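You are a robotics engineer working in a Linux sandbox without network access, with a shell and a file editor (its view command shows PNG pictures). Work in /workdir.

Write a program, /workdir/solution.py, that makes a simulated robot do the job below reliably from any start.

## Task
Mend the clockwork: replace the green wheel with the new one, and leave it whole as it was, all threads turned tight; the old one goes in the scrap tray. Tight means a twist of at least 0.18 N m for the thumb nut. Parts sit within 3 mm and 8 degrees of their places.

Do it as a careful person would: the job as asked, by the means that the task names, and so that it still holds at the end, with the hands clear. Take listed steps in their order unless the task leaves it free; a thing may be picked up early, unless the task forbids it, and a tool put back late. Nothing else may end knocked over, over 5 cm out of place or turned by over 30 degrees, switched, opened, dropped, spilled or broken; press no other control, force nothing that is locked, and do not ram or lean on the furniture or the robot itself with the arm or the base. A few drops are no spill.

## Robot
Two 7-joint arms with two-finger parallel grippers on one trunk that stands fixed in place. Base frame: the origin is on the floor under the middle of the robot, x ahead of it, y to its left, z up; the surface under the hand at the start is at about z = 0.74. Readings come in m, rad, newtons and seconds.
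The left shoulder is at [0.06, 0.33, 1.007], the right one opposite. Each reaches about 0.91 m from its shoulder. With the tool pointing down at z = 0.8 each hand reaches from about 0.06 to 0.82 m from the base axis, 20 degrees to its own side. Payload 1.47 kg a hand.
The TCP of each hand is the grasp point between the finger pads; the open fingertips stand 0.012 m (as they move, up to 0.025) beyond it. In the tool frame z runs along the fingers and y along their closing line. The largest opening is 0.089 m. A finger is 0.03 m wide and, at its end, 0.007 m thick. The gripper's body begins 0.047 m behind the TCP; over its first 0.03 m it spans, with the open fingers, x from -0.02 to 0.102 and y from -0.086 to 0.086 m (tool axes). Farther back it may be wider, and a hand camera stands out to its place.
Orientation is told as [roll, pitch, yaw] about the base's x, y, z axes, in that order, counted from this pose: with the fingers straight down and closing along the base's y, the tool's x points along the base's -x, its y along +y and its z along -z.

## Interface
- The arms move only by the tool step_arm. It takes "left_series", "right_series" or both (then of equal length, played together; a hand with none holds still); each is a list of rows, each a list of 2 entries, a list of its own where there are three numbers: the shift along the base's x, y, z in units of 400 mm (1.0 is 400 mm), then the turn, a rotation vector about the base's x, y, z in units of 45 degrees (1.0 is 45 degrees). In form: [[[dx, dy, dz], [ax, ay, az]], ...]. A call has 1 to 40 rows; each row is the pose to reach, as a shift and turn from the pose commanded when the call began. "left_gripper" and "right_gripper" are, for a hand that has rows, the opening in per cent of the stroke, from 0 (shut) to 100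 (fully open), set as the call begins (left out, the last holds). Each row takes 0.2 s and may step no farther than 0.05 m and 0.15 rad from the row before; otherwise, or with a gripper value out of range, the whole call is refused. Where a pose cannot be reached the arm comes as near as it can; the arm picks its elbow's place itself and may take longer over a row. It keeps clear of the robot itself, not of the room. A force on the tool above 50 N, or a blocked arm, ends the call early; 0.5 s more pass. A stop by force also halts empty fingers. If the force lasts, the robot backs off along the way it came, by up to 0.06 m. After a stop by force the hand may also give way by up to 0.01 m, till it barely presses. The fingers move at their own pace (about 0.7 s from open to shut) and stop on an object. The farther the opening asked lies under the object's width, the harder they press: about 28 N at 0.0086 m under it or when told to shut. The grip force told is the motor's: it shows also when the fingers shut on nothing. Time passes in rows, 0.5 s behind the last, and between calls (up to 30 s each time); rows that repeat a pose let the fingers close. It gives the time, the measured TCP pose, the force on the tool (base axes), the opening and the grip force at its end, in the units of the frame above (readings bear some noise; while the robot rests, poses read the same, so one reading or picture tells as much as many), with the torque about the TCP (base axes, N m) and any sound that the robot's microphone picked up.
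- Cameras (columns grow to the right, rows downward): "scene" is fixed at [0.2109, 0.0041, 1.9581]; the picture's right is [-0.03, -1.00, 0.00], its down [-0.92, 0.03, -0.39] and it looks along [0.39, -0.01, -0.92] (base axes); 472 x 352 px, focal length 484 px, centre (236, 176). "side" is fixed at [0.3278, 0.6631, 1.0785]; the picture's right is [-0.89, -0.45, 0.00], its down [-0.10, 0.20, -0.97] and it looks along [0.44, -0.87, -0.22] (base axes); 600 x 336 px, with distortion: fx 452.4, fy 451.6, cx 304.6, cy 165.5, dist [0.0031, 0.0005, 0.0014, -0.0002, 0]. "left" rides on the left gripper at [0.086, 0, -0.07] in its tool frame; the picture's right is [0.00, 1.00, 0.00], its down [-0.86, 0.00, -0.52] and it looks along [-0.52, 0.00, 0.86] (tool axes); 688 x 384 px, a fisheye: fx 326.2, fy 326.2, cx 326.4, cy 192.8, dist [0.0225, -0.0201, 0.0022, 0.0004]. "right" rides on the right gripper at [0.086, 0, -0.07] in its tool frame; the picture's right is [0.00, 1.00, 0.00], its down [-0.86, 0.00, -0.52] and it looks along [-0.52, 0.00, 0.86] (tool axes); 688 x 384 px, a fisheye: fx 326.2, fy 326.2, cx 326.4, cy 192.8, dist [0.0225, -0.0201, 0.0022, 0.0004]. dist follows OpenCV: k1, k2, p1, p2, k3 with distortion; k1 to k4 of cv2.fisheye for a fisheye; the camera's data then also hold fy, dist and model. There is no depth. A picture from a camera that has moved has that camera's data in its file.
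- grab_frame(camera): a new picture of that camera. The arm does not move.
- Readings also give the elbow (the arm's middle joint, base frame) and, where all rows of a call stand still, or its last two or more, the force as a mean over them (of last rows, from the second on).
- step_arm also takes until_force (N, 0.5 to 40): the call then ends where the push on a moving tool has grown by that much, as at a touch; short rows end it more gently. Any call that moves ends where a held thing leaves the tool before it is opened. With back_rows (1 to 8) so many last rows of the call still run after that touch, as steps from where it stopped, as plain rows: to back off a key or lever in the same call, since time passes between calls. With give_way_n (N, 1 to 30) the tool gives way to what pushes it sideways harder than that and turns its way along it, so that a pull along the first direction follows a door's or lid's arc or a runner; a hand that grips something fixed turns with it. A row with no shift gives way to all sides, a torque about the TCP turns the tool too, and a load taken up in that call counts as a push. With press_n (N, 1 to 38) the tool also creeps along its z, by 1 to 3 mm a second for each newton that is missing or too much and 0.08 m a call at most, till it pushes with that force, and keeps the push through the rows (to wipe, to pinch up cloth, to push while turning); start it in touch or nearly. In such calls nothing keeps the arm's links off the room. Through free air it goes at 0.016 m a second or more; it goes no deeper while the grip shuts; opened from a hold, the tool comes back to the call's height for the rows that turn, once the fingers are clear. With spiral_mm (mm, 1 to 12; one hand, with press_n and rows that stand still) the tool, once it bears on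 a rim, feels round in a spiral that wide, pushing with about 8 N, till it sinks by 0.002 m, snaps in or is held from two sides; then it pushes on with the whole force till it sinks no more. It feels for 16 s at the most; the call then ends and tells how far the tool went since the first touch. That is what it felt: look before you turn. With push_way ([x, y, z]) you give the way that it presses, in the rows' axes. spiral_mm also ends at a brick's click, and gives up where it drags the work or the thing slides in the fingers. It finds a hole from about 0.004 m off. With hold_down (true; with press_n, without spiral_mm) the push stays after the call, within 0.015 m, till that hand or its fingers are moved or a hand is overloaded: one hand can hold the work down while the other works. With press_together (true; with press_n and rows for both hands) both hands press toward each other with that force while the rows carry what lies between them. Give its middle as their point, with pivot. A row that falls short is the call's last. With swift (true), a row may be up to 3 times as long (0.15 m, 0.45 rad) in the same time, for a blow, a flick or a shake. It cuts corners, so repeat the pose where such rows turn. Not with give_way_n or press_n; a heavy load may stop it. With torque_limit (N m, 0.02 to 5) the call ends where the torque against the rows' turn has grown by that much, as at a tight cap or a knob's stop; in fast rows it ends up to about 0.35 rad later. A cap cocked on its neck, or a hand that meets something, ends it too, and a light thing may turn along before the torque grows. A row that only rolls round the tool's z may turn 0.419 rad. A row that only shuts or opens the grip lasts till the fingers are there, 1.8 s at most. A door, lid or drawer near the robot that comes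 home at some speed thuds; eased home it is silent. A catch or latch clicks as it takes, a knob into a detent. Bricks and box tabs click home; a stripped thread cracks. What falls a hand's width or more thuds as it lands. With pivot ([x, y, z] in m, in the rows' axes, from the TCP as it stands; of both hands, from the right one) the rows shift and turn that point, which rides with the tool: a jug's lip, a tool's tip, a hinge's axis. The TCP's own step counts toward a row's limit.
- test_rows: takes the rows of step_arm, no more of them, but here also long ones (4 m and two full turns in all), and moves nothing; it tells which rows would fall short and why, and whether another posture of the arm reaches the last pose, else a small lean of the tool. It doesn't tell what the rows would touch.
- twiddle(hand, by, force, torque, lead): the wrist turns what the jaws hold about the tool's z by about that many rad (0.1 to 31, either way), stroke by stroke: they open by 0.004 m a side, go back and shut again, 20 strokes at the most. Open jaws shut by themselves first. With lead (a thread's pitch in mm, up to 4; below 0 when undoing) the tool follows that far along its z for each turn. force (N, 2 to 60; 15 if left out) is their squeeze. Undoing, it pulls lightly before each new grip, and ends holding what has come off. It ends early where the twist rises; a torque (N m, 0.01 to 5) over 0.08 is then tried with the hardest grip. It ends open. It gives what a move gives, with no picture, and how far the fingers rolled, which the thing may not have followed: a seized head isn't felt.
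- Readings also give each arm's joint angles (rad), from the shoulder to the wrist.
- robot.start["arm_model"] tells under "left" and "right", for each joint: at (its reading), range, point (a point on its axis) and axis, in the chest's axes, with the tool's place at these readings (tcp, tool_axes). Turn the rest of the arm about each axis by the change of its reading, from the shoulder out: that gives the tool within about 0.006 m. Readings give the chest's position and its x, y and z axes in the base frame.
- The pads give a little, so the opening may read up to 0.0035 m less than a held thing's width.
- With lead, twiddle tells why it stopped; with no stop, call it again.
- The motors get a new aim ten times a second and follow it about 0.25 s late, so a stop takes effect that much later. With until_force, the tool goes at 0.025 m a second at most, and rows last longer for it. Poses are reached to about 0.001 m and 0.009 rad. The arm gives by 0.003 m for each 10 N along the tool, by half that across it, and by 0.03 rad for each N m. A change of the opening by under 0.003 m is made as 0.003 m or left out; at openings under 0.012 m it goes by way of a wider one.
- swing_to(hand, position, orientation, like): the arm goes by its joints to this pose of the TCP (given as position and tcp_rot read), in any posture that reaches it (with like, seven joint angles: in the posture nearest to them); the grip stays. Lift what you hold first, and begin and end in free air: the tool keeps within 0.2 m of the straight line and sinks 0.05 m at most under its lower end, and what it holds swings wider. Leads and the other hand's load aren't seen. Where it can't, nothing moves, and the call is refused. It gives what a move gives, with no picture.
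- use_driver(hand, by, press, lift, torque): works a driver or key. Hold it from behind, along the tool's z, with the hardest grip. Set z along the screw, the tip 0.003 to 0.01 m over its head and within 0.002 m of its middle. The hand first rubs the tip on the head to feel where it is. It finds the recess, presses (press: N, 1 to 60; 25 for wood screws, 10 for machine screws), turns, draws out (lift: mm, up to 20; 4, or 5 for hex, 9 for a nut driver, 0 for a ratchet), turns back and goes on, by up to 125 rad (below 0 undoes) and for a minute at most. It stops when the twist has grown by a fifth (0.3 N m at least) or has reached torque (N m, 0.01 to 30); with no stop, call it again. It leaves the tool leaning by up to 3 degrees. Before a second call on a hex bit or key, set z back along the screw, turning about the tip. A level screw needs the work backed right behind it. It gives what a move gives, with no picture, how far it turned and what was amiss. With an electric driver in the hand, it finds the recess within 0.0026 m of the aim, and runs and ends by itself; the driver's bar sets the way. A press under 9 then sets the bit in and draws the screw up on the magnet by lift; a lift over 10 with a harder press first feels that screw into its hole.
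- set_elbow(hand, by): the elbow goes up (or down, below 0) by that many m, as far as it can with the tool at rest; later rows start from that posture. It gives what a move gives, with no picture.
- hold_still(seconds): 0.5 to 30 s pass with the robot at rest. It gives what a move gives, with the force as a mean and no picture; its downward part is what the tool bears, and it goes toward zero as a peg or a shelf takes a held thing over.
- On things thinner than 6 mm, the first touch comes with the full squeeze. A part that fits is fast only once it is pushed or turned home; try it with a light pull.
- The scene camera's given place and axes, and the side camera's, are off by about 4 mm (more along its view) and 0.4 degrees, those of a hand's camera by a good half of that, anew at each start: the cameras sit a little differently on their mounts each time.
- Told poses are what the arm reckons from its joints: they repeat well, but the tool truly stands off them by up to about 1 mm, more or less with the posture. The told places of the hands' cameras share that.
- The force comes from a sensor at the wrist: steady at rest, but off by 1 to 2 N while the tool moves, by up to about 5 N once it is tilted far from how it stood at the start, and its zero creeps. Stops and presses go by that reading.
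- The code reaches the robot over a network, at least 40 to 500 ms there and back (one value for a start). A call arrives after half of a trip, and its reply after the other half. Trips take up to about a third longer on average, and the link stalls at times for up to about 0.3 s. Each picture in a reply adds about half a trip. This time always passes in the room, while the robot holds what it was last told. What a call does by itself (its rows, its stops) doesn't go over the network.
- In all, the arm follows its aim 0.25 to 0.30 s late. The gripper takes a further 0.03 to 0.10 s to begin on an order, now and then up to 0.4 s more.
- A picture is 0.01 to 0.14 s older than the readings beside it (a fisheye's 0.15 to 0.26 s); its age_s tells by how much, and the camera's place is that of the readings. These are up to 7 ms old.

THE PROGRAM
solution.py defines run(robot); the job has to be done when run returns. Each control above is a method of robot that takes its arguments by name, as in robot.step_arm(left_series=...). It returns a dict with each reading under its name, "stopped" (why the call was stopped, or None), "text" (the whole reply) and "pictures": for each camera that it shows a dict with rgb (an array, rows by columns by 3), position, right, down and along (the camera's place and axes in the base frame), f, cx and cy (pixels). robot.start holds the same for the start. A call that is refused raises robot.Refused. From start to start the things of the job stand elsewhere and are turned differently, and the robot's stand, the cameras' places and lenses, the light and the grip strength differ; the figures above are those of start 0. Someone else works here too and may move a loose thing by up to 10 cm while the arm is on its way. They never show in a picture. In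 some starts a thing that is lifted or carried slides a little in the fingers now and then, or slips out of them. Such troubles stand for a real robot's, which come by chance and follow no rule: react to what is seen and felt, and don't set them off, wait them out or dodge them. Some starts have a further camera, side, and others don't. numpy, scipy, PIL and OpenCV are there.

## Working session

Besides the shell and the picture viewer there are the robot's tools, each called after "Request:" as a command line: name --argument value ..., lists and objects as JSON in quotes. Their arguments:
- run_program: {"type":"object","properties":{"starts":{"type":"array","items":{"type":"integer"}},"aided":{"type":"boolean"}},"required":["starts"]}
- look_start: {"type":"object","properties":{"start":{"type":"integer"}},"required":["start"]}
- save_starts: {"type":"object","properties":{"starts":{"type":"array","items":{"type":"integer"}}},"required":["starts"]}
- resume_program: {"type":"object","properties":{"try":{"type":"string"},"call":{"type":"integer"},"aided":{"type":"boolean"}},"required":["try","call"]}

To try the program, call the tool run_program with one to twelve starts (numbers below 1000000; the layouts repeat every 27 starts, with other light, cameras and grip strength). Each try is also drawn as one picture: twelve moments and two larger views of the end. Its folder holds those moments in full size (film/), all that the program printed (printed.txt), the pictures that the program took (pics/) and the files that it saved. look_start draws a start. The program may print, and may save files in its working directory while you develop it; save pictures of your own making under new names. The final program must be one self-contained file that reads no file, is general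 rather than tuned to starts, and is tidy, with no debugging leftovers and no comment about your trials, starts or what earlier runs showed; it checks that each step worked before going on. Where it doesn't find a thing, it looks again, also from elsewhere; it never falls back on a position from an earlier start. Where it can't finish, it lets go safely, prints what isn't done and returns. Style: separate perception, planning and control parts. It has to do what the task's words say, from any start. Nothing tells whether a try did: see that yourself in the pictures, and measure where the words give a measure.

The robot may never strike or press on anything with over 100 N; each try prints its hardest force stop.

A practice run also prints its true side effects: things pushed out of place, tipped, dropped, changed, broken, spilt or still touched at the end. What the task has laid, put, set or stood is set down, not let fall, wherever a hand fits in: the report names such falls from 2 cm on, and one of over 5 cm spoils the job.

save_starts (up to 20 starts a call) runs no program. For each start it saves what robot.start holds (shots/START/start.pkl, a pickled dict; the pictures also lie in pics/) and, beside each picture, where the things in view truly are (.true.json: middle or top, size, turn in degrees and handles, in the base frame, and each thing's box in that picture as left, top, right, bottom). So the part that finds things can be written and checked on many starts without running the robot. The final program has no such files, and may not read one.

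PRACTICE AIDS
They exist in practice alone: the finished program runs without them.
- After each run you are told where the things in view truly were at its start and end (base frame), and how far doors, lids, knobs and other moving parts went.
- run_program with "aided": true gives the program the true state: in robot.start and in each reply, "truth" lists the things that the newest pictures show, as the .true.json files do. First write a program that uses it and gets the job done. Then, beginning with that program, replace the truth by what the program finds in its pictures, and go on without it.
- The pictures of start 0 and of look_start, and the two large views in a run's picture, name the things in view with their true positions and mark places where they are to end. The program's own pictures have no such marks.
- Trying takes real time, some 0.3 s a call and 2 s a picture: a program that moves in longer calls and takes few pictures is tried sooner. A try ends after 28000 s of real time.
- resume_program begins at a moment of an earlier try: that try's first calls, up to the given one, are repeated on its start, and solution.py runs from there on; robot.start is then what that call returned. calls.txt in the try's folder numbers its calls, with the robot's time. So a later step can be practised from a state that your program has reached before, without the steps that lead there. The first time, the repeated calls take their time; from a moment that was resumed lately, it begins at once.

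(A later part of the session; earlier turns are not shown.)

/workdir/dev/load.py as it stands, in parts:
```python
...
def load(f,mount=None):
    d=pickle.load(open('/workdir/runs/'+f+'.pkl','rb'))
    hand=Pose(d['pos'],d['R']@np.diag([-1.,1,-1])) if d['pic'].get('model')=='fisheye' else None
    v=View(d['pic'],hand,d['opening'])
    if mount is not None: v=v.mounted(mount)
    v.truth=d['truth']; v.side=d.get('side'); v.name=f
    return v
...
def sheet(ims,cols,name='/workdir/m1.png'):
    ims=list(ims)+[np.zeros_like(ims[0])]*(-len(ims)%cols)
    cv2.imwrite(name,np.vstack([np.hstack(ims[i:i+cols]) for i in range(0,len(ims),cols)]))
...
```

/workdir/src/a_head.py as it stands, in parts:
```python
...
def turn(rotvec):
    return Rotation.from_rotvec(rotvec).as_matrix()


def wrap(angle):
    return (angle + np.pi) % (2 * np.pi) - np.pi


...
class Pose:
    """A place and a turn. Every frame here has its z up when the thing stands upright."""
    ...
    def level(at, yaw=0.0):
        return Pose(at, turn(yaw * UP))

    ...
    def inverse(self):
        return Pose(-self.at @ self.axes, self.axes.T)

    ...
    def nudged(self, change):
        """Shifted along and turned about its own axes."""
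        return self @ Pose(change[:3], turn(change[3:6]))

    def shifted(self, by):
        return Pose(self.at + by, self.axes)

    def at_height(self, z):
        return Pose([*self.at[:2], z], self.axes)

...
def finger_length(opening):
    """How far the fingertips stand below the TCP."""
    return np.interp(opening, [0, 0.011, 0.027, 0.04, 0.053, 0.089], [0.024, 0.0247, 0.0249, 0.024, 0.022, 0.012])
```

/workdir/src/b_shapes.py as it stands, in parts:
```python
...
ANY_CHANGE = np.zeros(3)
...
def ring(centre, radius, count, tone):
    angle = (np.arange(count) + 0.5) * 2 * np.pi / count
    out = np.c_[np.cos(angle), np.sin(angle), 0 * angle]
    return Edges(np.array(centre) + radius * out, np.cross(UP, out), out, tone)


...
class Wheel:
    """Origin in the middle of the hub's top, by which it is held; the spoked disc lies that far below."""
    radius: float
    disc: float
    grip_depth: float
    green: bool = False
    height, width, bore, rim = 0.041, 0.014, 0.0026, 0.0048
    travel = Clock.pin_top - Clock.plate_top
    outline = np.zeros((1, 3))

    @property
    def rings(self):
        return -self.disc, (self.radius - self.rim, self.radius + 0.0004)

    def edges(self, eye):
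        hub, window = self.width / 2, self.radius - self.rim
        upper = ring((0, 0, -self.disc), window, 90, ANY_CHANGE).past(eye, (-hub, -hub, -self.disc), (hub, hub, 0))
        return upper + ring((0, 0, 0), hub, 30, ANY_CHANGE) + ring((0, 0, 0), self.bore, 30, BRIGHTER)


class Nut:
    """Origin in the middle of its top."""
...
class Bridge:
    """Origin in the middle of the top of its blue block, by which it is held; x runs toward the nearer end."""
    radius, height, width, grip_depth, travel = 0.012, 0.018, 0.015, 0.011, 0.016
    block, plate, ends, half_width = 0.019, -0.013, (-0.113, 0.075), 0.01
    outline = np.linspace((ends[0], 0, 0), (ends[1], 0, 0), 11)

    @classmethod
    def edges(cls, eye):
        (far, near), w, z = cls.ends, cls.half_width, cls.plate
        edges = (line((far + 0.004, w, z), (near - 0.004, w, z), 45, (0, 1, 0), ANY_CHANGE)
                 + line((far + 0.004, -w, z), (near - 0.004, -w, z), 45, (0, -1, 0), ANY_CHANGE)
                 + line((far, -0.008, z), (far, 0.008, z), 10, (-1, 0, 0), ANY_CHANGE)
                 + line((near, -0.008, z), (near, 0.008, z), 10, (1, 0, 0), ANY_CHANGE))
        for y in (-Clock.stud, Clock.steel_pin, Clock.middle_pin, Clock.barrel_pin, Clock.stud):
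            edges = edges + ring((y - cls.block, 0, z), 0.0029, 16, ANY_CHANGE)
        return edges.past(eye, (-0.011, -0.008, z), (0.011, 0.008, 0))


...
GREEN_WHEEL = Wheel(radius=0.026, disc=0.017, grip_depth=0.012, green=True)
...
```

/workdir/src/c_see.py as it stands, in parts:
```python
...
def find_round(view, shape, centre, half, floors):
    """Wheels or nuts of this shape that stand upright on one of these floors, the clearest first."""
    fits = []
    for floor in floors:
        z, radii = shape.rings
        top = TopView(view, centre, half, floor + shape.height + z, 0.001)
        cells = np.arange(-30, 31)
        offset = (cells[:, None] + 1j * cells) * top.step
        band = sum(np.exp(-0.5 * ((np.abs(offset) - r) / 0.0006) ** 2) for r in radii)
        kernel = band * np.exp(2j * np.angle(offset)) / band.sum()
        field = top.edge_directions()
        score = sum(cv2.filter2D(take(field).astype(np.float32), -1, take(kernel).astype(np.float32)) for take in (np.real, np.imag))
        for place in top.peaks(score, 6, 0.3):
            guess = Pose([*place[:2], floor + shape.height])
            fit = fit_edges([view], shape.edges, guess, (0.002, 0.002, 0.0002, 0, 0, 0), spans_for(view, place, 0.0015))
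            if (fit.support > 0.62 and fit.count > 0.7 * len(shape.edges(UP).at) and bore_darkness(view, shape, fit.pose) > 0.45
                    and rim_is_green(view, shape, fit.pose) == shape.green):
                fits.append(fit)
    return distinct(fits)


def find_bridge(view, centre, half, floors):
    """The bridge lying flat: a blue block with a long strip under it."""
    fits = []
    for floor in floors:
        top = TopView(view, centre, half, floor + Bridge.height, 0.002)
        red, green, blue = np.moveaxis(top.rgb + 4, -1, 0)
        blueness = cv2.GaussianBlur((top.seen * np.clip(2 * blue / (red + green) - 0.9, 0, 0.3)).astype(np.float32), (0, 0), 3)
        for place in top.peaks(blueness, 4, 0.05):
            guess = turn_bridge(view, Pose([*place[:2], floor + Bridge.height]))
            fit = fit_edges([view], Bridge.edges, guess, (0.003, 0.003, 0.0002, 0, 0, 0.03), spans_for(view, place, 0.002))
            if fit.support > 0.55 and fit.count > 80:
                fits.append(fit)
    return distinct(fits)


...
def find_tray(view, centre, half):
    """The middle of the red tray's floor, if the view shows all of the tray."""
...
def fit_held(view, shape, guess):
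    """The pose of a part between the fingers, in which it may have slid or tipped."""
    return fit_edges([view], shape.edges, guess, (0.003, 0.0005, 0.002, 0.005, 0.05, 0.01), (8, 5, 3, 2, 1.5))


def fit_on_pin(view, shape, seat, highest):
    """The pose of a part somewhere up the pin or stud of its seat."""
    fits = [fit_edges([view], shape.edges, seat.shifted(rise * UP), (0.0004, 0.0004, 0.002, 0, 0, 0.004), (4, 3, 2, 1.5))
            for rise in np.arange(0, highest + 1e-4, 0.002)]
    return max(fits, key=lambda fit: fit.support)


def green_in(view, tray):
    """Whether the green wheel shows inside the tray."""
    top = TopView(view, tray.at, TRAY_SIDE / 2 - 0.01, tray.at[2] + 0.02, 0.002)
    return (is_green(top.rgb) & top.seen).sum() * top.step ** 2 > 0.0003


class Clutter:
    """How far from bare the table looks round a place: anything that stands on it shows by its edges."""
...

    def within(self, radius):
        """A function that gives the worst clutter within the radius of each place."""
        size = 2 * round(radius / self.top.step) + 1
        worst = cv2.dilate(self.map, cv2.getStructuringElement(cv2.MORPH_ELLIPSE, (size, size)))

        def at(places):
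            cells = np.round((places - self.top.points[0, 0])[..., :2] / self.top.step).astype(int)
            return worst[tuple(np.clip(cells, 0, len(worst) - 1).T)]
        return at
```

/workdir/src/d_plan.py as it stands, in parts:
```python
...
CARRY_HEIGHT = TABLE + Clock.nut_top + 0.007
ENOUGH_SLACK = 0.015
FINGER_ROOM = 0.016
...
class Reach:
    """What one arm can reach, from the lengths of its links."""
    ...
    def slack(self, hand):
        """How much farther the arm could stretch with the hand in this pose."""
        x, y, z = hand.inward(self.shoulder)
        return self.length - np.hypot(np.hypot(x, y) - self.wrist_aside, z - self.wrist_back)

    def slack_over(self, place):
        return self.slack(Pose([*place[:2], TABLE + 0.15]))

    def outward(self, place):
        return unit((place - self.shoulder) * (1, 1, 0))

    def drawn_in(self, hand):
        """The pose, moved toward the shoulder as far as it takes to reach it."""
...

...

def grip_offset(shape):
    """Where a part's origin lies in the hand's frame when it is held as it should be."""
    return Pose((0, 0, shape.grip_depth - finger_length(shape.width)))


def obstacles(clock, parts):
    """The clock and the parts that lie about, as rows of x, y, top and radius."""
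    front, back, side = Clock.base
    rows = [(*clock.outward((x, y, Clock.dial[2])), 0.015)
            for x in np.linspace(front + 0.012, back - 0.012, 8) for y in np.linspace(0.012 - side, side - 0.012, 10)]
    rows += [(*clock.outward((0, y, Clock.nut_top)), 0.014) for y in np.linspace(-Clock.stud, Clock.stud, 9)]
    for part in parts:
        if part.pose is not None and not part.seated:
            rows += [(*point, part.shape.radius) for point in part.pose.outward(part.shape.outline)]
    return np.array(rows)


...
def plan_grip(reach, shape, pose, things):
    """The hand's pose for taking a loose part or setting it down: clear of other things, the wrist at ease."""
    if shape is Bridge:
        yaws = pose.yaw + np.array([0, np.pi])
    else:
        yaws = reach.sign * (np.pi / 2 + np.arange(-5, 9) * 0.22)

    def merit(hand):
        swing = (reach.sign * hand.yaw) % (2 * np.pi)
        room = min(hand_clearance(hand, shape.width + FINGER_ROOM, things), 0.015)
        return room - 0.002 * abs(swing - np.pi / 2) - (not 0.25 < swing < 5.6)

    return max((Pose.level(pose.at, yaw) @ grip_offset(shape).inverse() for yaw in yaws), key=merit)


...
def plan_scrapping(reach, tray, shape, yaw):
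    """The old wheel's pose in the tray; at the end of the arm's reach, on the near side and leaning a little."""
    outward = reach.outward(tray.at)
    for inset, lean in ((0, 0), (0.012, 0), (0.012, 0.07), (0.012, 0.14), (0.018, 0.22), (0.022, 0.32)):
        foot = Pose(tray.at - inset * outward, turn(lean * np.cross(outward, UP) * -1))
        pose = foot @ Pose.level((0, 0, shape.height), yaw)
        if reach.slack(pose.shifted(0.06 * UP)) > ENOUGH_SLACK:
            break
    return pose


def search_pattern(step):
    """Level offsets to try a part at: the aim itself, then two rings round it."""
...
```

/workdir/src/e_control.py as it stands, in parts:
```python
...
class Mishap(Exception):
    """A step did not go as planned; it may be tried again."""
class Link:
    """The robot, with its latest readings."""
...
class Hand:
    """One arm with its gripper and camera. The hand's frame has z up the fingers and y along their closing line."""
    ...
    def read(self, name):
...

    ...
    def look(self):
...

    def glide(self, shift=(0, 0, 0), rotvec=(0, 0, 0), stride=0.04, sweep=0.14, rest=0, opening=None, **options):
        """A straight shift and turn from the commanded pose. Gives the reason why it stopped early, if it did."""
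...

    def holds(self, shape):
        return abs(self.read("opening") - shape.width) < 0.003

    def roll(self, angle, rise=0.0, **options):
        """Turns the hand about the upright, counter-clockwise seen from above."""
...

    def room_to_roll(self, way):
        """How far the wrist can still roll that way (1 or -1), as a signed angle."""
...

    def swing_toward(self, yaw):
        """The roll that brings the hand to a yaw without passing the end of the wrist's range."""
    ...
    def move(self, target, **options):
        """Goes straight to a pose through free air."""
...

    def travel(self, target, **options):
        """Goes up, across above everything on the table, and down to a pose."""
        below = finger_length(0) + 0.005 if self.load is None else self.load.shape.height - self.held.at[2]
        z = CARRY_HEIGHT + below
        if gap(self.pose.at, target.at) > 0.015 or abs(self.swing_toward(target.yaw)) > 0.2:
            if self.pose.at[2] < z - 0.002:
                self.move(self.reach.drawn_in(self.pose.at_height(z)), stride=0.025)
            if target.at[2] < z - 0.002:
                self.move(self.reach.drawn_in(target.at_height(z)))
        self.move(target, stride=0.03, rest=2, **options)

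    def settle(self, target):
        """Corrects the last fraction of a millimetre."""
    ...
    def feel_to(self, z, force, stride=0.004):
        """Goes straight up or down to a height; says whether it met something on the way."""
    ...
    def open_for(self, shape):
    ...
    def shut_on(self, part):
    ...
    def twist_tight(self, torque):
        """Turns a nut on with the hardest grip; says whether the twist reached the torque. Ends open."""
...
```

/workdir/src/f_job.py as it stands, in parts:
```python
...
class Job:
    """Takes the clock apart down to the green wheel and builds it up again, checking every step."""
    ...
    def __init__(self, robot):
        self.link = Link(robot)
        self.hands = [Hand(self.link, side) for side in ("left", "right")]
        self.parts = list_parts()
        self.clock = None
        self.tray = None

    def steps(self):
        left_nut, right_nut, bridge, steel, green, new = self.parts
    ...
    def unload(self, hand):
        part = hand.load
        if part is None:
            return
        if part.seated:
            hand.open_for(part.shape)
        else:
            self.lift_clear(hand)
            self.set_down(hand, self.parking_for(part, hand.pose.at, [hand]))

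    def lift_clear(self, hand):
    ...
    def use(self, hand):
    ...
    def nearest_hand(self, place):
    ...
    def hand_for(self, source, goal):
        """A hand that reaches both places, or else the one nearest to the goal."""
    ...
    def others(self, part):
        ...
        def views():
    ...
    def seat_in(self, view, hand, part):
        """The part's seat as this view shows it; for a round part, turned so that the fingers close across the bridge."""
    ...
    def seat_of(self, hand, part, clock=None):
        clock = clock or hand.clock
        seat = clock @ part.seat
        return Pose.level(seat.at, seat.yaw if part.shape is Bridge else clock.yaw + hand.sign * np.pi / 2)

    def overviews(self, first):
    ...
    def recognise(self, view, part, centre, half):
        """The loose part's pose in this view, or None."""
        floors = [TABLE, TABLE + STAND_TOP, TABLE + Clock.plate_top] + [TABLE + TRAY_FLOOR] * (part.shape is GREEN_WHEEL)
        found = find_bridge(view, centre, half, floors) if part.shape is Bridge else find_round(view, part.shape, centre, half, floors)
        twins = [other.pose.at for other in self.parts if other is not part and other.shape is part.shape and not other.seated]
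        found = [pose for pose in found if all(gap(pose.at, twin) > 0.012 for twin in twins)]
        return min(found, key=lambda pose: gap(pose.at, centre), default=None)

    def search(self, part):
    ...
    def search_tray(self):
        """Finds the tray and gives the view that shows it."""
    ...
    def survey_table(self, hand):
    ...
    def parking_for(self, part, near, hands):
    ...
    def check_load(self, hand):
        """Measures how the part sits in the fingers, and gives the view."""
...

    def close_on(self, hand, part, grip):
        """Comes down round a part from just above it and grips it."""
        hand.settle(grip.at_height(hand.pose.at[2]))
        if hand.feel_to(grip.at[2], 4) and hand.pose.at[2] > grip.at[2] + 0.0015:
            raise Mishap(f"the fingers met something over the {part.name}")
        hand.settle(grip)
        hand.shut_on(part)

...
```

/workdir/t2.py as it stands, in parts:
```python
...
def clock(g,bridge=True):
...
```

```bash
cd /workdir; python3 - <<'E'
s=open('src/f_job.py').read()
a=s.index("    def close_on(self")
s=s[:a]+'''    def close_on(self, hand, part, pose, yaw):
        """Comes down round a part from above it and grips it."""
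        grip = grip_for(part.shape, pose, yaw)
        hand.settle(grip.at_height(hand.pose.at[2]))
        if hand.feel_to(grip.at[2], 4) and hand.pose.at[2] > grip.at[2] + 0.0015:
            raise Mishap(f"the fingers met something over the {part.name}")
        hand.settle(grip)
        hand.shut_on(part)
        hand.held = grip.inverse() @ facing(part.shape, pose, yaw)

    def take_loose(self, hand, part):
        """Picks a part up from where it stands; says no where it turns out to lie beyond this hand."""
        for _ in range(4):
            expected = part.pose
            if hand.reach.slack_over(expected.at) < ENOUGH_SLACK and hand is not self.nearest_hand(expected.at):
                return False
            grip = plan_grip(hand.reach, part.shape, expected, self.others(part))
            self.use(hand).travel(hand.reach.drawn_in(grip.shifted(0.06 * UP)), opening=part.shape.width + FINGER_ROOM)
            part.pose = self.recognise(hand.look(), part, expected.at, 0.12)
            if part.pose is None:
                part.pose = expected
                self.search(part)
                continue
            turned = 0 if part.shape.round else wrap(part.pose.yaw - expected.yaw)
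            if np.linalg.norm(part.pose.at - expected.at) < 0.008 and abs(turned) < 0.1:
                self.close_on(hand, part, part.pose, grip.yaw + turned)
                hand.load = part
                hand.feel_to(hand.pose.at[2] + 0.03, 10)
                return True
        raise Mishap(f"the {part.name} is never where it was seen")

    def take_off(self, hand, part):
        """Takes a part off its seat in the clock."""
        shape, yaw = part.shape, hand.clock.yaw + hand.sign * np.pi / 2
        above = grip_for(shape, self.seat_of(hand, part), yaw).shifted(0.05 * UP)
        self.use(hand).travel(above, opening=shape.width + FINGER_ROOM * 0.75)
        view = hand.look()
        seat = self.seat_in(view, hand, part)
        rise = rise_on_pin(view, shape, seat) or 0.0
        part.pose = seat.shifted(rise * UP if rise > 0.002 else 0)
        try:
            self.close_on(hand, part, part.pose, yaw)
        except Mishap:
            part.seated = hand.read("opening") > shape.width + FINGER_ROOM * 0.6
            raise
        if shape is Nut:
            self.unscrew(hand, part, part.pose.at[2] - seat.at[2])
        hand.load = part
        if hand.feel_to(seat.at[2] - hand.held.at[2] + shape.travel + 0.007, 10):
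            raise Mishap(f"the {part.name} is caught")
        part.seated = False

    def set_down(self, hand, pose):
        """Stands the load on the table or in the tray, lets go, and sees that it stands."""
        part = hand.load
        if part.shape.round and pose.tilt < 0.01:
            pose = Pose.level(pose.at, plan_grip(hand.reach, part.shape, pose, self.others(part)).yaw)
        goal = pose @ hand.held.inverse()
        hand.travel(hand.reach.drawn_in(goal.at_height(max(hand.carrying_height(), goal.at[2] + 0.02))))
        self.check_load(hand)
        goal = pose @ hand.held.inverse()
        hand.move(goal.at_height(goal.at[2] + 0.045))
        landed = hand.feel_to(goal.at[2] + 0.006, 3) or hand.feel_to(goal.at[2] - 0.005, 2, stride=0.0015)
        if not landed or hand.pose.at[2] > goal.at[2] + 0.005:
            self.clutter.forbid(pose.at)
            raise Mishap(f"the {part.name} found no footing")
        part.pose = facing(part.shape, (hand.pose @ hand.held).at_height(pose.at[2]), 0)
        hand.open_for(part.shape)
        hand.move(hand.reach.drawn_in(hand.pose.shifted(0.06 * UP)), stride=0.015, rest=2)
        return hand.look()

    def park(self, hand, hands):
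        """Stands the load on a free spot that all of these hands reach."""
        part = hand.load
        view = self.set_down(hand, self.parking_for(part, hand.pose.at, hands))
        seen = self.recognise(view, part, part.pose.at, 0.06)
        if seen is None:
            raise Mishap(f"the {part.name} does not stand where it was set down")
        part.pose = seen

    def fetch(self, part, goal):
        """Gets a part into a hand that reaches the goal, by way of the table where no hand reaches both."""
        for _ in range(3):
            source = (self.clock @ part.seat).at if part.seated else part.pose.at
            hand = self.hand_for(source, goal)
            nearest = self.nearest_hand(source)
            first = hand if hand.reach.slack_over(source) > ENOUGH_SLACK else nearest
            if first is not hand:
                self.survey_table(first)
            if part.seated:
                self.take_off(first, part)
            elif not self.take_loose(first, part):
                continue
            if first is hand:
                return hand
            self.park(first, self.hands)
        raise Mishap(f"the {part.name} stays out of reach")

    # ---------------------------------------------------------------- the steps

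    def lay_aside(self, part):
        if not part.seated:
            self.search(part)
            if part.pose.at[2] < TABLE + part.shape.height + 0.005:
                return
        source = (self.clock @ part.seat).at if part.seated else part.pose.at
        self.survey_table(self.nearest_hand(source))
        hand = self.fetch(part, source)
        self.park(hand, [hand])

    def scrap(self, part):
        view = self.search_tray()
        if not part.seated and green_in(view, self.tray):
            return
        hand = self.fetch(part, self.tray.at)
        yaw = hand.sign * np.pi / 2
        for _ in range(3):
            expected, pose = self.tray, plan_scrapping(hand.reach, self.tray, part.shape, yaw)
            hand.travel(hand.reach.drawn_in(Pose.level(pose.at, yaw).at_height(hand.carrying_height())))
            self.tray = find_tray(hand.look(), expected.at, 0.12)
            if self.tray is None:
                raise Mishap("the scrap tray is not where it was")
            if gap(self.tray.at, expected.at) < 0.015:
                break
        view = self.set_down(hand, plan_scrapping(hand.reach, self.tray, part.shape, yaw))
        if not green_in(view, self.tray):
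            raise Mishap("the green wheel does not show in the tray")

    def install(self, part):
        if not part.seated:
            hand = self.fetch(part, (self.clock @ part.seat).at)
            self.thread_on(hand, part)
        else:
            hand = self.use(self.nearest_hand((self.clock @ part.seat).at))
        if part.shape is Nut:
            self.screw_down(hand, part)
        self.check_seated(hand, part)

    def check_seated(self, hand, part):
        seat = self.seat_of(hand, part)
        hand.travel(grip_for(part.shape, seat, hand.clock.yaw + hand.sign * np.pi / 2).shifted(0.05 * UP))
        view = hand.look()
        rise = rise_on_pin(view, part.shape, self.seat_in(view, hand, part))
        if rise is None or rise > 0.002:
            self.take_off(hand, part)
            raise Mishap(f"the {part.name} is not down on its seat")

    def thread_on(self, hand, part):
        """Lowers the load over its pin or studs as far as it goes, and lets go."""
        shape = part.shape
        entry = shape.travel * UP
        goal = self.seat_of(hand, part) @ hand.held.inverse()
        hand.travel(goal.shifted(entry + 0.007 * UP))
        for offset in search_pattern(0.0009):
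            view = self.check_load(hand)
            if (hand.held.tilt > 0.12):
                raise Mishap(f"the {part.name} has tipped in the fingers")
            goal = (self.seat_in(view, hand, part) @ hand.held.inverse()).shifted(offset)
            hand.settle(goal.shifted(entry + 0.0025 * UP))
            top = goal.at[2] + shape.travel
            hand.feel_to(top - 0.0035, 2, stride=0.001)
            if hand.pose.at[2] < top - 0.002:
                break
            hand.glide((top + 0.003 - hand.pose.at[2]) * UP, rest=2)
        else:
            raise Mishap(f"the {part.name} does not go over its pin")
        part.seated = True
        if shape is Nut:
            hand.load = None
            hand.feel_to(goal.at[2] + Nut.thread - 0.002, 2, stride=0.001)
            return
        self.ease_home(hand, goal, 0.08 if shape.round else 0.004)
        hand.open_for(shape)
        hand.feel_to(hand.pose.at[2] + 0.02, 5)

    def ease_home(self, hand, goal, play):
        """Slides a threaded part down, working it to and fro where teeth or pins hold it up."""
        nudges = ring((0, 0, 0), 0.0006, 6, ANY_CHANGE).at[[0, 3, 1, 4, 2, 5]]
        for k, nudge in enumerate(nudges):
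            if hand.pose.at[2] < goal.at[2] + 0.007 or not hand.feel_to(goal.at[2] + 0.006, 3, stride=0.003):
                hand.feel_to(goal.at[2] - 0.003, 3, stride=0.001)
            if hand.pose.at[2] < goal.at[2] + 0.0018:
                return
            hand.settle(goal.nudged([*nudge, 0, 0, play * (-1) ** k]).at_height(hand.pose.at[2] + 0.0015))

    def regrip_wound_back(self, hand, part, way):
        """Lets go of a nut, rolls the wrist back against the way of turning, and grips again."""
        hand.open_for(part.shape)
        hand.roll(hand.room_to_roll(-way))
        hand.shut_on(part)

    def unscrew(self, hand, part, risen):
        while risen < Nut.thread + 0.003:
            angle = hand.room_to_roll(1)
            lead = Nut.pitch * angle / (2 * np.pi)
            hand.roll(angle, lead)
            risen += lead
            if risen > Nut.thread - 0.0005:
                before = hand.mean_force()
                hand.glide(0.0015 * UP)
                if before[2] - hand.mean_force()[2] < 1.8:
                    return
                hand.glide(-0.0015 * UP)
            self.regrip_wound_back(hand, part, 1)
        raise Mishap(f"the {part.name} does not come off")

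    def screw_down(self, hand, part):
        """Runs a nut down its thread and tightens it."""
        seat = self.seat_of(hand, part)
        lowest = grip_for(Nut, seat, 0).at[2] - 0.002
        if not hand.holds(Nut):
            yaw = hand.clock.yaw + hand.sign * np.pi / 2
            hand.travel(grip_for(Nut, seat, yaw).shifted(0.05 * UP), opening=Nut.width + FINGER_ROOM * 0.75)
            view = hand.look()
            seat = self.seat_in(view, hand, part)
            self.close_on(hand, part, seat.shifted((rise_on_pin(view, Nut, seat) or 0.0) * UP), yaw)
        for _ in range(10):
            angle = hand.room_to_roll(-1)
            if hand.roll(angle, Nut.pitch * angle / (2 * np.pi), torque_limit=0.1) or hand.pose.at[2] < lowest:
                break
            self.regrip_wound_back(hand, part, -1)
        hand.open_for(Nut)
        hand.roll(hand.swing_toward(hand.sign * np.pi))
        if not any(hand.twist_tight(self.TIGHT) for _ in range(3)):
            raise Mishap(f"the {part.name} does not get tight")
        hand.feel_to(hand.pose.at[2] + 0.02, 5)


def run(robot):
    Job(robot).run()
'''
s=s.replace('''        return Pose.level(seat.at, seat.yaw if part.shape is Bridge else clock.yaw + hand.sign * np.pi / 2)
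''','''        return facing(part.shape, seat, clock.yaw + hand.sign * np.pi / 2)
''').replace('''        clock = clock or hand.clock
        seat = clock @ part.seat
''','''        clock = clock or hand.clock
        seat = clock @ part.seat
''').replace('''            self.set_down(hand, self.parking_for(part, hand.pose.at, [hand]))
''','''            self.park(hand, [hand])
''').replace("        self.tray = None\n","        self.tray = None\n        self.clutter = None\n",1)
s=s.replace("find_bridge(view, centre, half, floors) if part.shape is Bridge else find_round(view, part.shape, centre, half, floors)","(find_round if part.shape.round else find_bridge)(view, part.shape, centre, half, floors)")
open('src/f_job.py','w').write(s)

s=open('src/c_see.py').read()
s=s.replace("def find_bridge(view, centre","def find_bridge(view, shape, centre").replace("floor + Bridge.height","floor + shape.height").replace("fit_edges([view], Bridge.edges, guess, (0.003","fit_edges([view], shape.edges, guess, (0.003")
a=s.index("def fit_on_pin"); b=s.index("def green_in")
s=s[:a]+'''def rise_on_pin(view, shape, seat):
    """How far above its seat a part stands on its pin or studs; None where it does not show there."""
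    fits = [fit_edges([view], shape.edges, seat.shifted(rise * UP), (0.0004, 0.0004, 0.002, 0, 0, 0.004), (4, 3, 2, 1.5))
            for rise in np.arange(0, min(shape.travel, 0.026), 0.002)]
    best = max(fits, key=lambda fit: fit.support)
    return best.pose.at[2] - seat.at[2] if best.support > 0.4 else None


'''+s[b:]
s=s.replace('''    def within(self, radius):''','''    def forbid(self, place):
        self.map[gap(self.top.points, place) < 0.02] = 1.0

    def within(self, radius):''')
open('src/c_see.py','w').write(s)

s=open('src/b_shapes.py').read()
s=s.replace("    outline = np.zeros((1, 3))\n","    round, outline = True, np.zeros((1, 3))\n").replace("    outline = np.linspace","    round, outline = False, np.linspace")
open('src/b_shapes.py','w').write(s)

s=open('src/d_plan.py').read()
a=s.index("def grip_offset"); b=s.index("def obstacles")
s=s[:a]+'''def grip_for(shape, pose, yaw):
    """The hand's pose, at that yaw, for gripping an upright part."""
    return Pose.level(pose.at + (finger_length(shape.width) - shape.grip_depth) * UP, yaw)


def facing(shape, pose, yaw):
    """The upright pose of a part; a round one has no yaw of its own and takes the one given."""
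    return Pose.level(pose.at, yaw if shape.round else pose.yaw)


'''+s[b:]
s=s.replace('''    if shape is Bridge:
        yaws = pose.yaw + np.array([0, np.pi])
    else:
        yaws = reach.sign * (np.pi / 2 + np.arange(-5, 9) * 0.22)
''','''    yaws = reach.sign * (np.pi / 2 + np.arange(-5, 9) * 0.22) if shape.round else pose.yaw + np.array([0, np.pi])
''').replace("Pose.level(pose.at, yaw) @ grip_offset(shape).inverse() for","grip_for(shape, pose, yaw) for")
s=s.replace("turn(lean * np.cross(outward, UP) * -1)","turn(lean * np.cross(outward, UP))")
open('src/d_plan.py','w').write(s)

s=open('src/e_control.py').read()
s=s.replace('''        below = finger_length(0) + 0.005 if self.load is None else self.load.shape.height - self.held.at[2]
        z = CARRY_HEIGHT + below
''','''        z = self.carrying_height()
''').replace('''    def travel(self''','''    def carrying_height(self):
        """The lowest height of the TCP at which the fingers and their load pass over the clock."""
        return CARRY_HEIGHT + (finger_length(0) + 0.005 if self.load is None else self.load.shape.height - self.held.at[2])

    def travel(self''').replace('''    def holds(self''','''    def mean_force(self):
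        self.glide(rest=2)
        return np.array(self.read("mean force"))

    def holds(self''')
open('src/e_control.py','w').write(s)
E
cat > dev/log.py <<'E'


# ---- development logging
import pickle as _pk, time as _time
np.set_printoptions(precision=2, suppress=True, linewidth=200)
class _D: truth=[]; views=[]; job=None; depth=0; n=0; calls=0
def _t(): return _D.job.link.readings.get('t',0)
def _log(*a): print('%6.1f #%d'%(_t(),_D.calls),*a)
_pic=Link.picture
def _picture(self,camera):
    r=self.robot.grab_frame(camera=camera); _D.truth=r.get('truth') or []; _D.n+=1; _D.calls+=1
    return r['pictures'][camera]
Link.picture=_picture
_call=Link.call
def _call2(self,control,**a):
    _D.calls+=1; s=_call(self,control,**a)
    ex={k:v for k,v in self.readings.items() if 'sound' in k or 'heard' in k or 'microphone' in k}
    if ex: _log('   SOUND',ex)
    if s and 'as much as was asked' not in s and 'torque grew' not in s: _log('   stop:',control,s[:160])
    return s
Link.call=_call2
_look=Hand.look
def _look2(self):
    v=_look(self); _D.views.append(dict(n=_D.n,t=_t(),side=self.side,at=v.hand.at,axes=v.hand.axes,opening=v.opening,mount=self.mount,truth=_D.truth,load=self.load and self.load.name,held=self.held and (self.held.at,self.held.axes),clock=self.clock and (self.clock.at,self.clock.axes)))
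    _pk.dump(_D.views,open('views.pkl','wb')); return v
Hand.look=_look2
_N={'left thumb nut':'thumb nut','right thumb nut':'thumb nut','bridge':'clock bridge'}
def _true(name,at):
    ts=[t for t in _D.truth if t['name']==_N.get(name,name)]
    if not ts: return ''
    t=min(ts,key=lambda t:gap(t['centre'],at)); return 'T%s y%d tilt%d'%(t['centre'],t['yaw'],t['tilt'])
def _wrap(owner,name,fn):
    f=getattr(owner,name) if owner else globals()[name]
    def g(*a,**k):
        r=f(*a,**k); fn(r,*a,**k); return r
    setattr(owner,name,g) if owner else globals().__setitem__(name,g)
_rv=lambda p:Rotation.from_matrix(p.axes).as_rotvec()*1e3
_wrap(None,'calibrate',lambda r,*a:_log('  calib',r.pose.at*1e3,'%.4f q%.2f'%(r.pose.yaw,r.support),r.mount*1e3))
_wrap(None,'fit_clock',lambda r,v,g:_log('  v%d clock'%_D.n,(r.pose.at-g.at)*1e3,'%.1f q%.2f n%d'%(1e3*wrap(r.pose.yaw-g.yaw),r.support,r.count)))
def _held(r,v,shape,g):
    h=v.hand.inverse()@r.pose; d=g.inverse()@r.pose
    _log('  v%d held'%_D.n,h.at*1e3,'d',d.at*1e3,_rv(d),'tilt%.3f q%.2f n%d'%(h.tilt,r.support,r.count),*[_true(h_.load.name,r.pose.at) for h_ in _D.job.hands if h_.load])
_wrap(None,'fit_held',_held)
_wrap(Job,'recognise',lambda r,j,v,p,c,h:_log('  v%d see'%_D.n,p.name,r and r.at*1e3,r and '%.3f'%r.yaw,_true(p.name,c)))
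_wrap(None,'find_tray',lambda r,*a:_log('  v%d tray'%_D.n,r and r.at*1e3,_true('scrap tray',(0,0))))
_fe=fit_edges
def _fe2(*a):
    r=_fe(*a); _D.best=max(getattr(_D,'best',0),r.support); return r
fit_edges=_fe2
_rp=rise_on_pin
def rise_on_pin(*a):
    _D.best=0; r=_rp(*a); _log('  v%d rise'%_D.n,r and '%.2f'%(r*1e3),'q%.2f'%_D.best); return r
_wrap(None,'plan_parking',lambda r,s,near,clock,reaches,cl,th:_log('  spot',r.at*1e3,'clutter %.3f'%cl.within(s.radius+0.018)(r.outward(s.outline)).max()))
def _settle(r,h,t): _D.err=(h.pose.at-t.at)*1e3,_rv(Pose((0,0,0),h.pose.axes@t.axes.T)); _D.aim=t
_wrap(Hand,'settle',_settle)
def _feel(r,h,z,force,stride=0.004):
    if r or stride<0.002: _log('  feel',h.side[0],'to %.1f got %.1f'%(z*1e3,h.pose.at[2]*1e3),r,'xy err',(h.pose.at-_D.aim.at)[:2]*1e3 if gap(h.pose.at,_D.aim.at)<0.005 else '',_D.err[1],'F',h.read('wrist_force'),'M',h.read('moment'))
_wrap(Hand,'feel_to',_feel)
_wrap(Job,'unscrew',lambda r,j,h,p,ri:_log('  off at',h.pose.at*1e3))
_wrap(Job,'close_on',lambda r,j,h,p,*a:_log('  grip',h.side,p.name,h.pose.at*1e3,'op',h.read('opening'),'gf',h.read('gripper_force'),'F',h.read('wrist_force')))
_tt=Hand.twist_tight
def _tt2(h,q):
    z=h.pose.at[2]; r=_tt(h,q); _log('  twist',r,'z %.1f'%(z*1e3),h.link.readings.get('fingers rolled'),h.link.readings.get('strokes')); return r
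Hand.twist_tight=_tt2
_att=Job.attempt
def _att2(j,label,step,args):
    _D.job=j; _log('==',label); return _att(j,label,step,args)
Job.attempt=_att2
_run=run
def run(robot):
    _run(robot)
    print('.\n'*700)
E
cat > build.sh <<'E'
#!/bin/sh
cd /workdir; cat src/[a-f]_*.py > solution.py; [ "$1" = clean ] || cat dev/log.py $2 >> solution.py; python3 -c "import solution" && wc -l solution.py
E
chmod +x build.sh; ./build.sh; python3 - <<'E'
exec(open('/workdir/dev/load.py').read())
for s in range(27):
    st=pickle.load(open('/workdir/shots/%d/start.pkl'%s,'rb'))
    o=[]
    for side in('left','right'):
        r=Reach(st['arm_model'][side],np.array(st['chest position'])); o+=[r.length,r.wrist_back,r.wrist_aside]
    if s in(0,1,5,19,20): print(s,np.array(o)*1e3,st['left_tcp_rot'],st['right_tcp_rot'],np.array(st['arm_model']['left']['tool_axes'])[2])
t=Pose((0.76,-0.07,0.744)); p=plan_scrapping(r,t,GREEN_WHEEL,-1.57); print(p.at*1e3,p.tilt,p.axes[:,2],r.slack(p))
ims=[]
M=pickle.load(open('/workdir/dev/mounts.pkl','rb'))
for s in(2,3,5,8,17):
    v=load('009_start%d/left_o1'%s,M[s,'left']); c=Clutter(v,v.hand.at)
    ims.append(np.hstack([c.top.rgb[::-1,::-1,::-1].astype(np.uint8),cv2.applyColorMap(np.clip(c.map[::-1,::-1]*255/0.14,0,255).astype(np.uint8),cv2.COLORMAP_JET)]))
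sheet(ims,2)
E
```

```text
1344 solution.py
0 [648.74 246.8   76.   648.82 246.84  76.02] [0.0, 0.0, 0.0] [0.0, 0.0, 0.0] [ 0.  0. -1.]
1 [648.8  246.72  75.96 648.81 246.79  76.01] [0.0, 0.0, 0.0] [0.0, 0.0, 0.0] [ 0.  0. -1.]
5 [648.84 246.78  76.03 648.84 246.72  75.97] [0.0, -0.002, 0.002] [0.0, 0.0, -0.002] [ 0.  0. -1.]
19 [648.83 246.77  76.02 648.83 246.83  75.99] [0.0, 0.0, -0.001] [0.0, 0.0, 0.0] [ 0.  0. -1.]
20 [648.8  246.76  76.02 648.81 246.87  75.95] [-0.002, 0.0, 0.002] [0.001, 0.002, -0.002] [ 0. -0. -1.]
[743.39 -76.17 784.6 ] 0.14000000000000037 [-0.13 -0.05  0.99] 0.029531729087768466
```

View /workdir/m1.png

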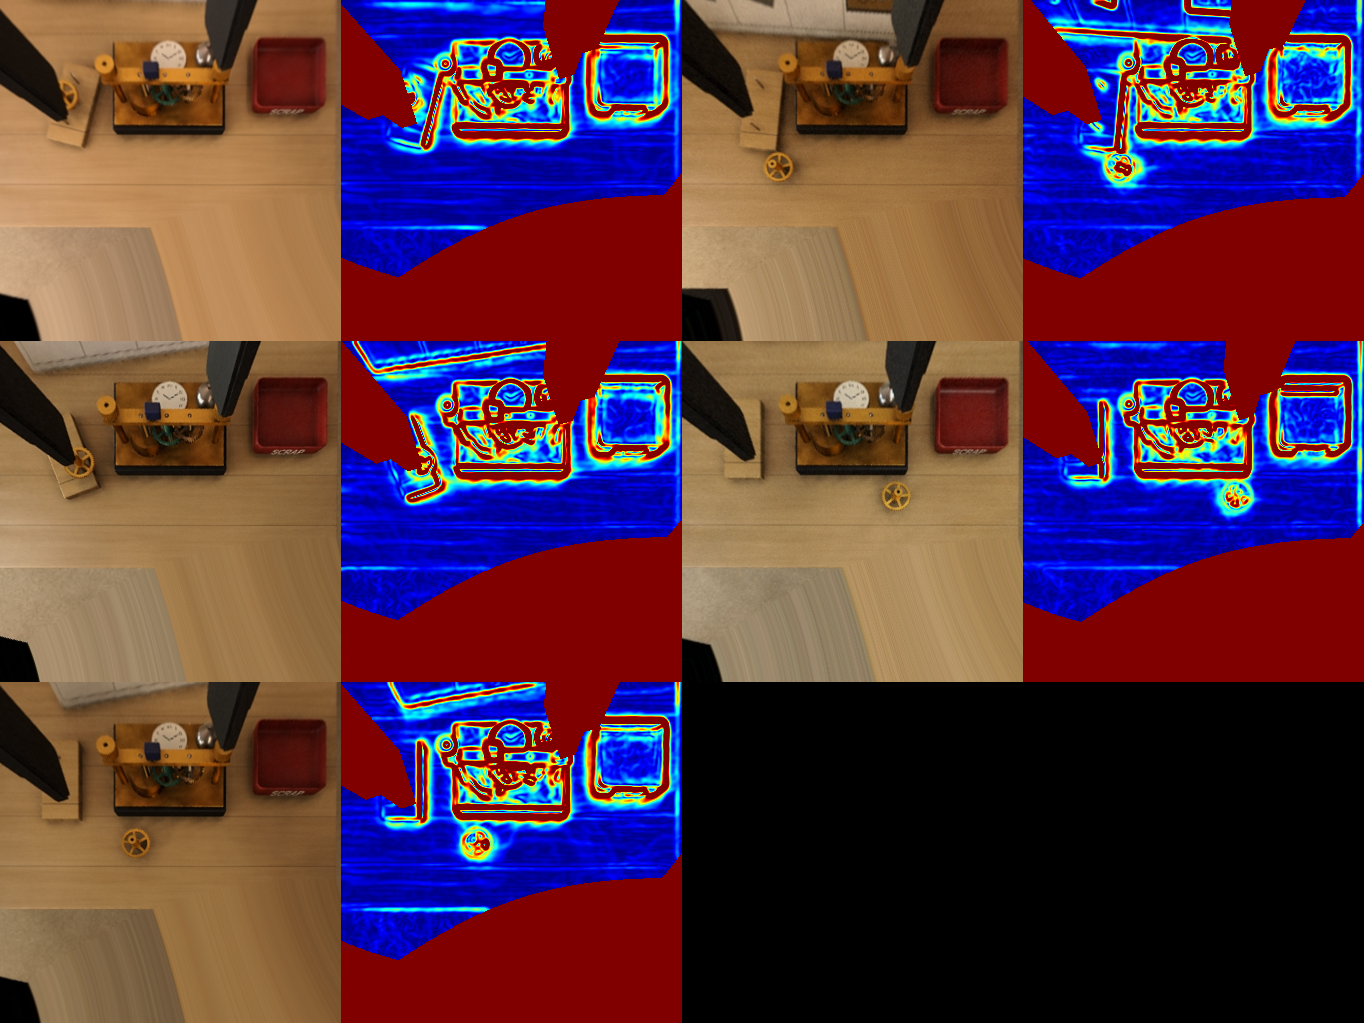

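```bash
cd /workdir; sed -i "s/print('.\\\\n'\*700)/print(' '*2500+'.')/" dev/log.py; tail -3 dev/log.py; ./build.sh
```

```text
def run(robot):
    _run(robot)
    print(' '*2500+'.')
1344 solution.py
```

Request:
run_program --starts '[0,1,8,17]' --aided true

```text
start 0: the program ran to its end; ended at 872 s after 507 calls; force stops 0; side effects: none; picture: runs/012_start0/film.png
truly, at the start (base frame, m): spring barrel middle [0.655, 0.093, 0.786], turned -90.0 degrees; new wheel middle [0.556, 0.083, 0.76], turned -66.0 degrees; steel wheel middle [0.655, 0.021, 0.786], turned -90.0 degrees; clock bridge middle [0.655, 0.055, 0.817], turned -90.0 degrees; thumb nut middle [0.655, 0.136, 0.82], turned -90.0 degrees; thumb nut middle [0.655, -0.026, 0.82], turned -90.0 degrees; green wheel middle [0.655, 0.055, 0.786], turned -90.0 degrees; scrap tray inside top [0.71, -0.17, 0.744], turned -90.0 degrees; wheel stand middle [0.67, 0.265, 0.756], turned -90.0 degrees; clock frame middle [0.685, 0.055, 0.782], turned -90.0 degrees; yellow plug middle [0.519, 0.472, 0.747], turned -180.0 degrees; scrap tray middle [0.71, -0.17, 0.751], turned -90.0 degrees; blue plug middle [0.574, 0.467, 0.747], turned -180.0 degrees; green plug middle [0.469, 0.517, 0.747], turned -180.0 degrees
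truly, at the end (base frame, m): spring barrel middle [0.655, 0.093, 0.786], turned -90.0 degrees; new wheel middle [0.655, 0.055, 0.786], turned -67.0 degrees; steel wheel middle [0.655, 0.021, 0.786], turned -90.0 degrees; clock bridge middle [0.655, 0.055, 0.817], turned -90.0 degrees; thumb nut middle [0.655, 0.136, 0.82], turned 118.0 degrees; thumb nut middle [0.655, -0.026, 0.82], turned 95.0 degrees; green wheel middle [0.708, -0.173, 0.764], turned -90.0 degrees; scrap tray inside top [0.71, -0.17, 0.744], turned -90.0 degrees; yellow plug middle [0.519, 0.472, 0.747], turned -180.0 degrees; blue plug middle [0.574, 0.467, 0.747], turned -180.0 degrees; red plug middle [0.624, 0.527, 0.747], turned -180.0 degrees; wheel stand middle [0.67, 0.265, 0.756], turned -90.0 degrees
                                                                                                                                                                                                                                                                                                                                                                                                                                                                                                                                                                                                                                                                                                                                                                                                                                                                                                                                                                                                                                                                                                                                                                                                                                                                                                                                                                                                                                                                                                                                                                                                                                                                   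                                                                                                                                                                                                                                                                                                                                                                                                                                                                                                                                                                                                                                                                                                                                                                                                                                                                                                                               .

start 1: the program ran to its end; ended at 832 s after 493 calls; force stops 0; side effects: none; picture: runs/012_start1/film.png
truly, at the start (base frame, m): spring barrel middle [0.655, 0.093, 0.786], turned -90.0 degrees; new wheel middle [0.668, 0.347, 0.76], turned -36.0 degrees; steel wheel middle [0.655, 0.021, 0.786], turned -90.0 degrees; clock bridge middle [0.655, 0.055, 0.817], turned -90.0 degrees; thumb nut middle [0.655, 0.136, 0.82], turned -90.0 degrees; thumb nut middle [0.655, -0.026, 0.82], turned -90.0 degrees; green wheel middle [0.655, 0.055, 0.786], turned -90.0 degrees; scrap tray inside top [0.71, -0.17, 0.744], turned -90.0 degrees; green plug middle [0.469, 0.517, 0.747], turned 180.0 degrees; yellow plug middle [0.519, 0.472, 0.747], turned 180.0 degrees; scrap tray middle [0.71, -0.17, 0.751], turned -90.0 degrees; blue plug middle [0.574, 0.467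, 0.747], turned 180.0 degrees; red plug middle [0.624, 0.527, 0.747], turned 180.0 degrees; clock frame middle [0.685, 0.055, 0.782], turned -90.0 degrees
truly, at the end (base frame, m): spring barrel middle [0.655, 0.093, 0.786], turned -90.0 degrees; new wheel middle [0.655, 0.055, 0.786], turned -36.0 degrees; steel wheel middle [0.655, 0.021, 0.786], turned -95.0 degrees; clock bridge middle [0.655, 0.054, 0.817], turned -90.0 degrees; thumb nut middle [0.655, 0.136, 0.82], turned 129.0 degrees; thumb nut middle [0.655, -0.026, 0.82], turned 97.0 degrees; green wheel middle [0.711, -0.174, 0.764], turned -90.0 degrees; scrap tray inside top [0.71, -0.17, 0.744], turned -90.0 degrees; yellow plug middle [0.519, 0.472, 0.747], turned 180.0 degrees; blue plug middle [0.574, 0.467, 0.747], turned 180.0 degrees; red plug middle [0.624, 0.527, 0.747], turned 180.0 degrees; wheel stand middle [0.67, 0.265, 0.756], turned -90.0 degrees
                                                                                                                                                                                                                                                                                                                                                                                                                                                                                                                                                                                                                                                                                                                                                                                                                                                                                                                                                                                                                                                                                                                                                                                                                                                                                                                                                                                                                                                                                                          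                                                                                                                                                                                                                                                                                                                                                                                                                                                                                                                                                                                                                                                                                                                                                                                                                                                                                                                                                                                                                                                                                        .

start 8: the program ran to its end; ended at 132 s after 86 calls; force stops 0; side effects: none; picture: runs/012_start8/film.png
truly, at the start (base frame, m): spring barrel middle [0.705, 0.193, 0.786], turned -90.0 degrees; new wheel middle [0.605, 0.073, 0.76], turned -14.0 degrees; steel wheel middle [0.705, 0.121, 0.786], turned -90.0 degrees; clock bridge middle [0.705, 0.155, 0.817], turned -90.0 degrees; thumb nut middle [0.705, 0.236, 0.82], turned -90.0 degrees; thumb nut middle [0.705, 0.074, 0.82], turned -90.0 degrees; green wheel middle [0.705, 0.155, 0.786], turned -90.0 degrees; scrap tray inside top [0.76, -0.07, 0.744], turned -90.0 degrees; clock frame middle [0.735, 0.155, 0.782], turned -90.0 degrees; wheel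 stand middle [0.72, 0.365, 0.756], turned -90.0 degrees; scrap tray middle [0.76, -0.07, 0.751], turned -90.0 degrees
truly, at the end (base frame, m): spring barrel middle [0.705, 0.193, 0.786], turned -90.0 degrees; new wheel middle [0.605, 0.073, 0.76], turned -14.0 degrees; steel wheel middle [0.705, 0.121, 0.786], turned -90.0 degrees; clock bridge middle [0.705, 0.155, 0.817], turned -90.0 degrees; thumb nut middle [0.705, 0.236, 0.82], turned -90.0 degrees; thumb nut middle [0.705, 0.074, 0.82], turned -90.0 degrees; green wheel middle [0.705, 0.155, 0.786], turned -90.0 degrees; scrap tray inside top [0.76, -0.07, 0.744], turned -90.0 degrees; yellow plug middle [0.569, 0.572, 0.747], turned -180.0 degrees; green plug middle [0.519, 0.617, 0.747], turned -180.0 degrees; blue plug middle [0.624, 0.567, 0.747], turned -180.0 degrees
                                                                                                                                                                                                                                                                                                                                                                                                                                                                                                                                                                                                                                                                                                                                                                                                                                                                                                                                                                                                                                                                                                                                                                                                                                                                                                                                                                                                                                                                                                                                                                                                           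                                                                                                                                                                                                                                                                                                                                                                                                                                                                                                                                                                                                                                                                                                                                                                                                                                                                                                                                                                                       .

start 17: the program ran to its end; ended at 820 s after 532 calls; force stops 0; side effects: none; picture: runs/012_start17/film.png
truly, at the start (base frame, m): spring barrel middle [0.655, -0.007, 0.786], turned -90.0 degrees; new wheel middle [0.544, 0.017, 0.76], turned -134.0 degrees; steel wheel middle [0.655, -0.079, 0.786], turned -90.0 degrees; clock bridge middle [0.655, -0.045, 0.817], turned -90.0 degrees; thumb nut middle [0.655, 0.036, 0.82], turned -90.0 degrees; thumb nut middle [0.655, -0.126, 0.82], turned -90.0 degrees; green wheel middle [0.655, -0.045, 0.786], turned -90.0 degrees; scrap tray inside top [0.71, -0.27, 0.744], turned -90.0 degrees; wheel stand middle [0.67, 0.165, 0.756], turned -90.0 degrees; yellow plug middle [0.519, 0.372, 0.747], turned 180.0 degrees; blue plug middle [0.574, 0.367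, 0.747], turned 180.0 degrees; green plug middle [0.469, 0.417, 0.747], turned 180.0 degrees; clock frame middle [0.685, -0.045, 0.782], turned -90.0 degrees; scrap tray middle [0.71, -0.27, 0.751], turned -90.0 degrees
truly, at the end (base frame, m): spring barrel middle [0.655, -0.007, 0.786], turned -90.0 degrees; new wheel middle [0.655, -0.045, 0.786], turned -134.0 degrees; steel wheel middle [0.655, -0.079, 0.786], turned -99.0 degrees; clock bridge middle [0.656, -0.045, 0.817], turned -90.0 degrees; thumb nut middle [0.655, 0.036, 0.82], turned 152.0 degrees; thumb nut middle [0.588, -0.086, 0.747], turned 116.0 degrees; green wheel middle [0.709, -0.275, 0.764], turned -90.0 degrees; scrap tray inside top [0.71, -0.27, 0.744], turned -90.0 degrees; green plug middle [0.469, 0.417, 0.747], turned 180.0 degrees; yellow plug middle [0.519, 0.372, 0.747], turned 180.0 degrees; blue plug middle [0.574, 0.367, 0.747], turned 180.0 degrees; red plug middle [0.624, 0.427, 0.747], turned 180.0 degrees
                                                                                                                                                                                                                                                                                                                                                                                                                                                                                                                                                                                                                                                                                                                                                                                                                                                                                                                                                                                                                                                                                                                                                                                                                                                                                                                                                                                                                                  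                                                                                                                                                                                                                                                                                                                                                                                                                                                                                                                                                                                                                                                                                                                                                                                                                                                                                                                                                                                                                                                                                                                                                                .
```

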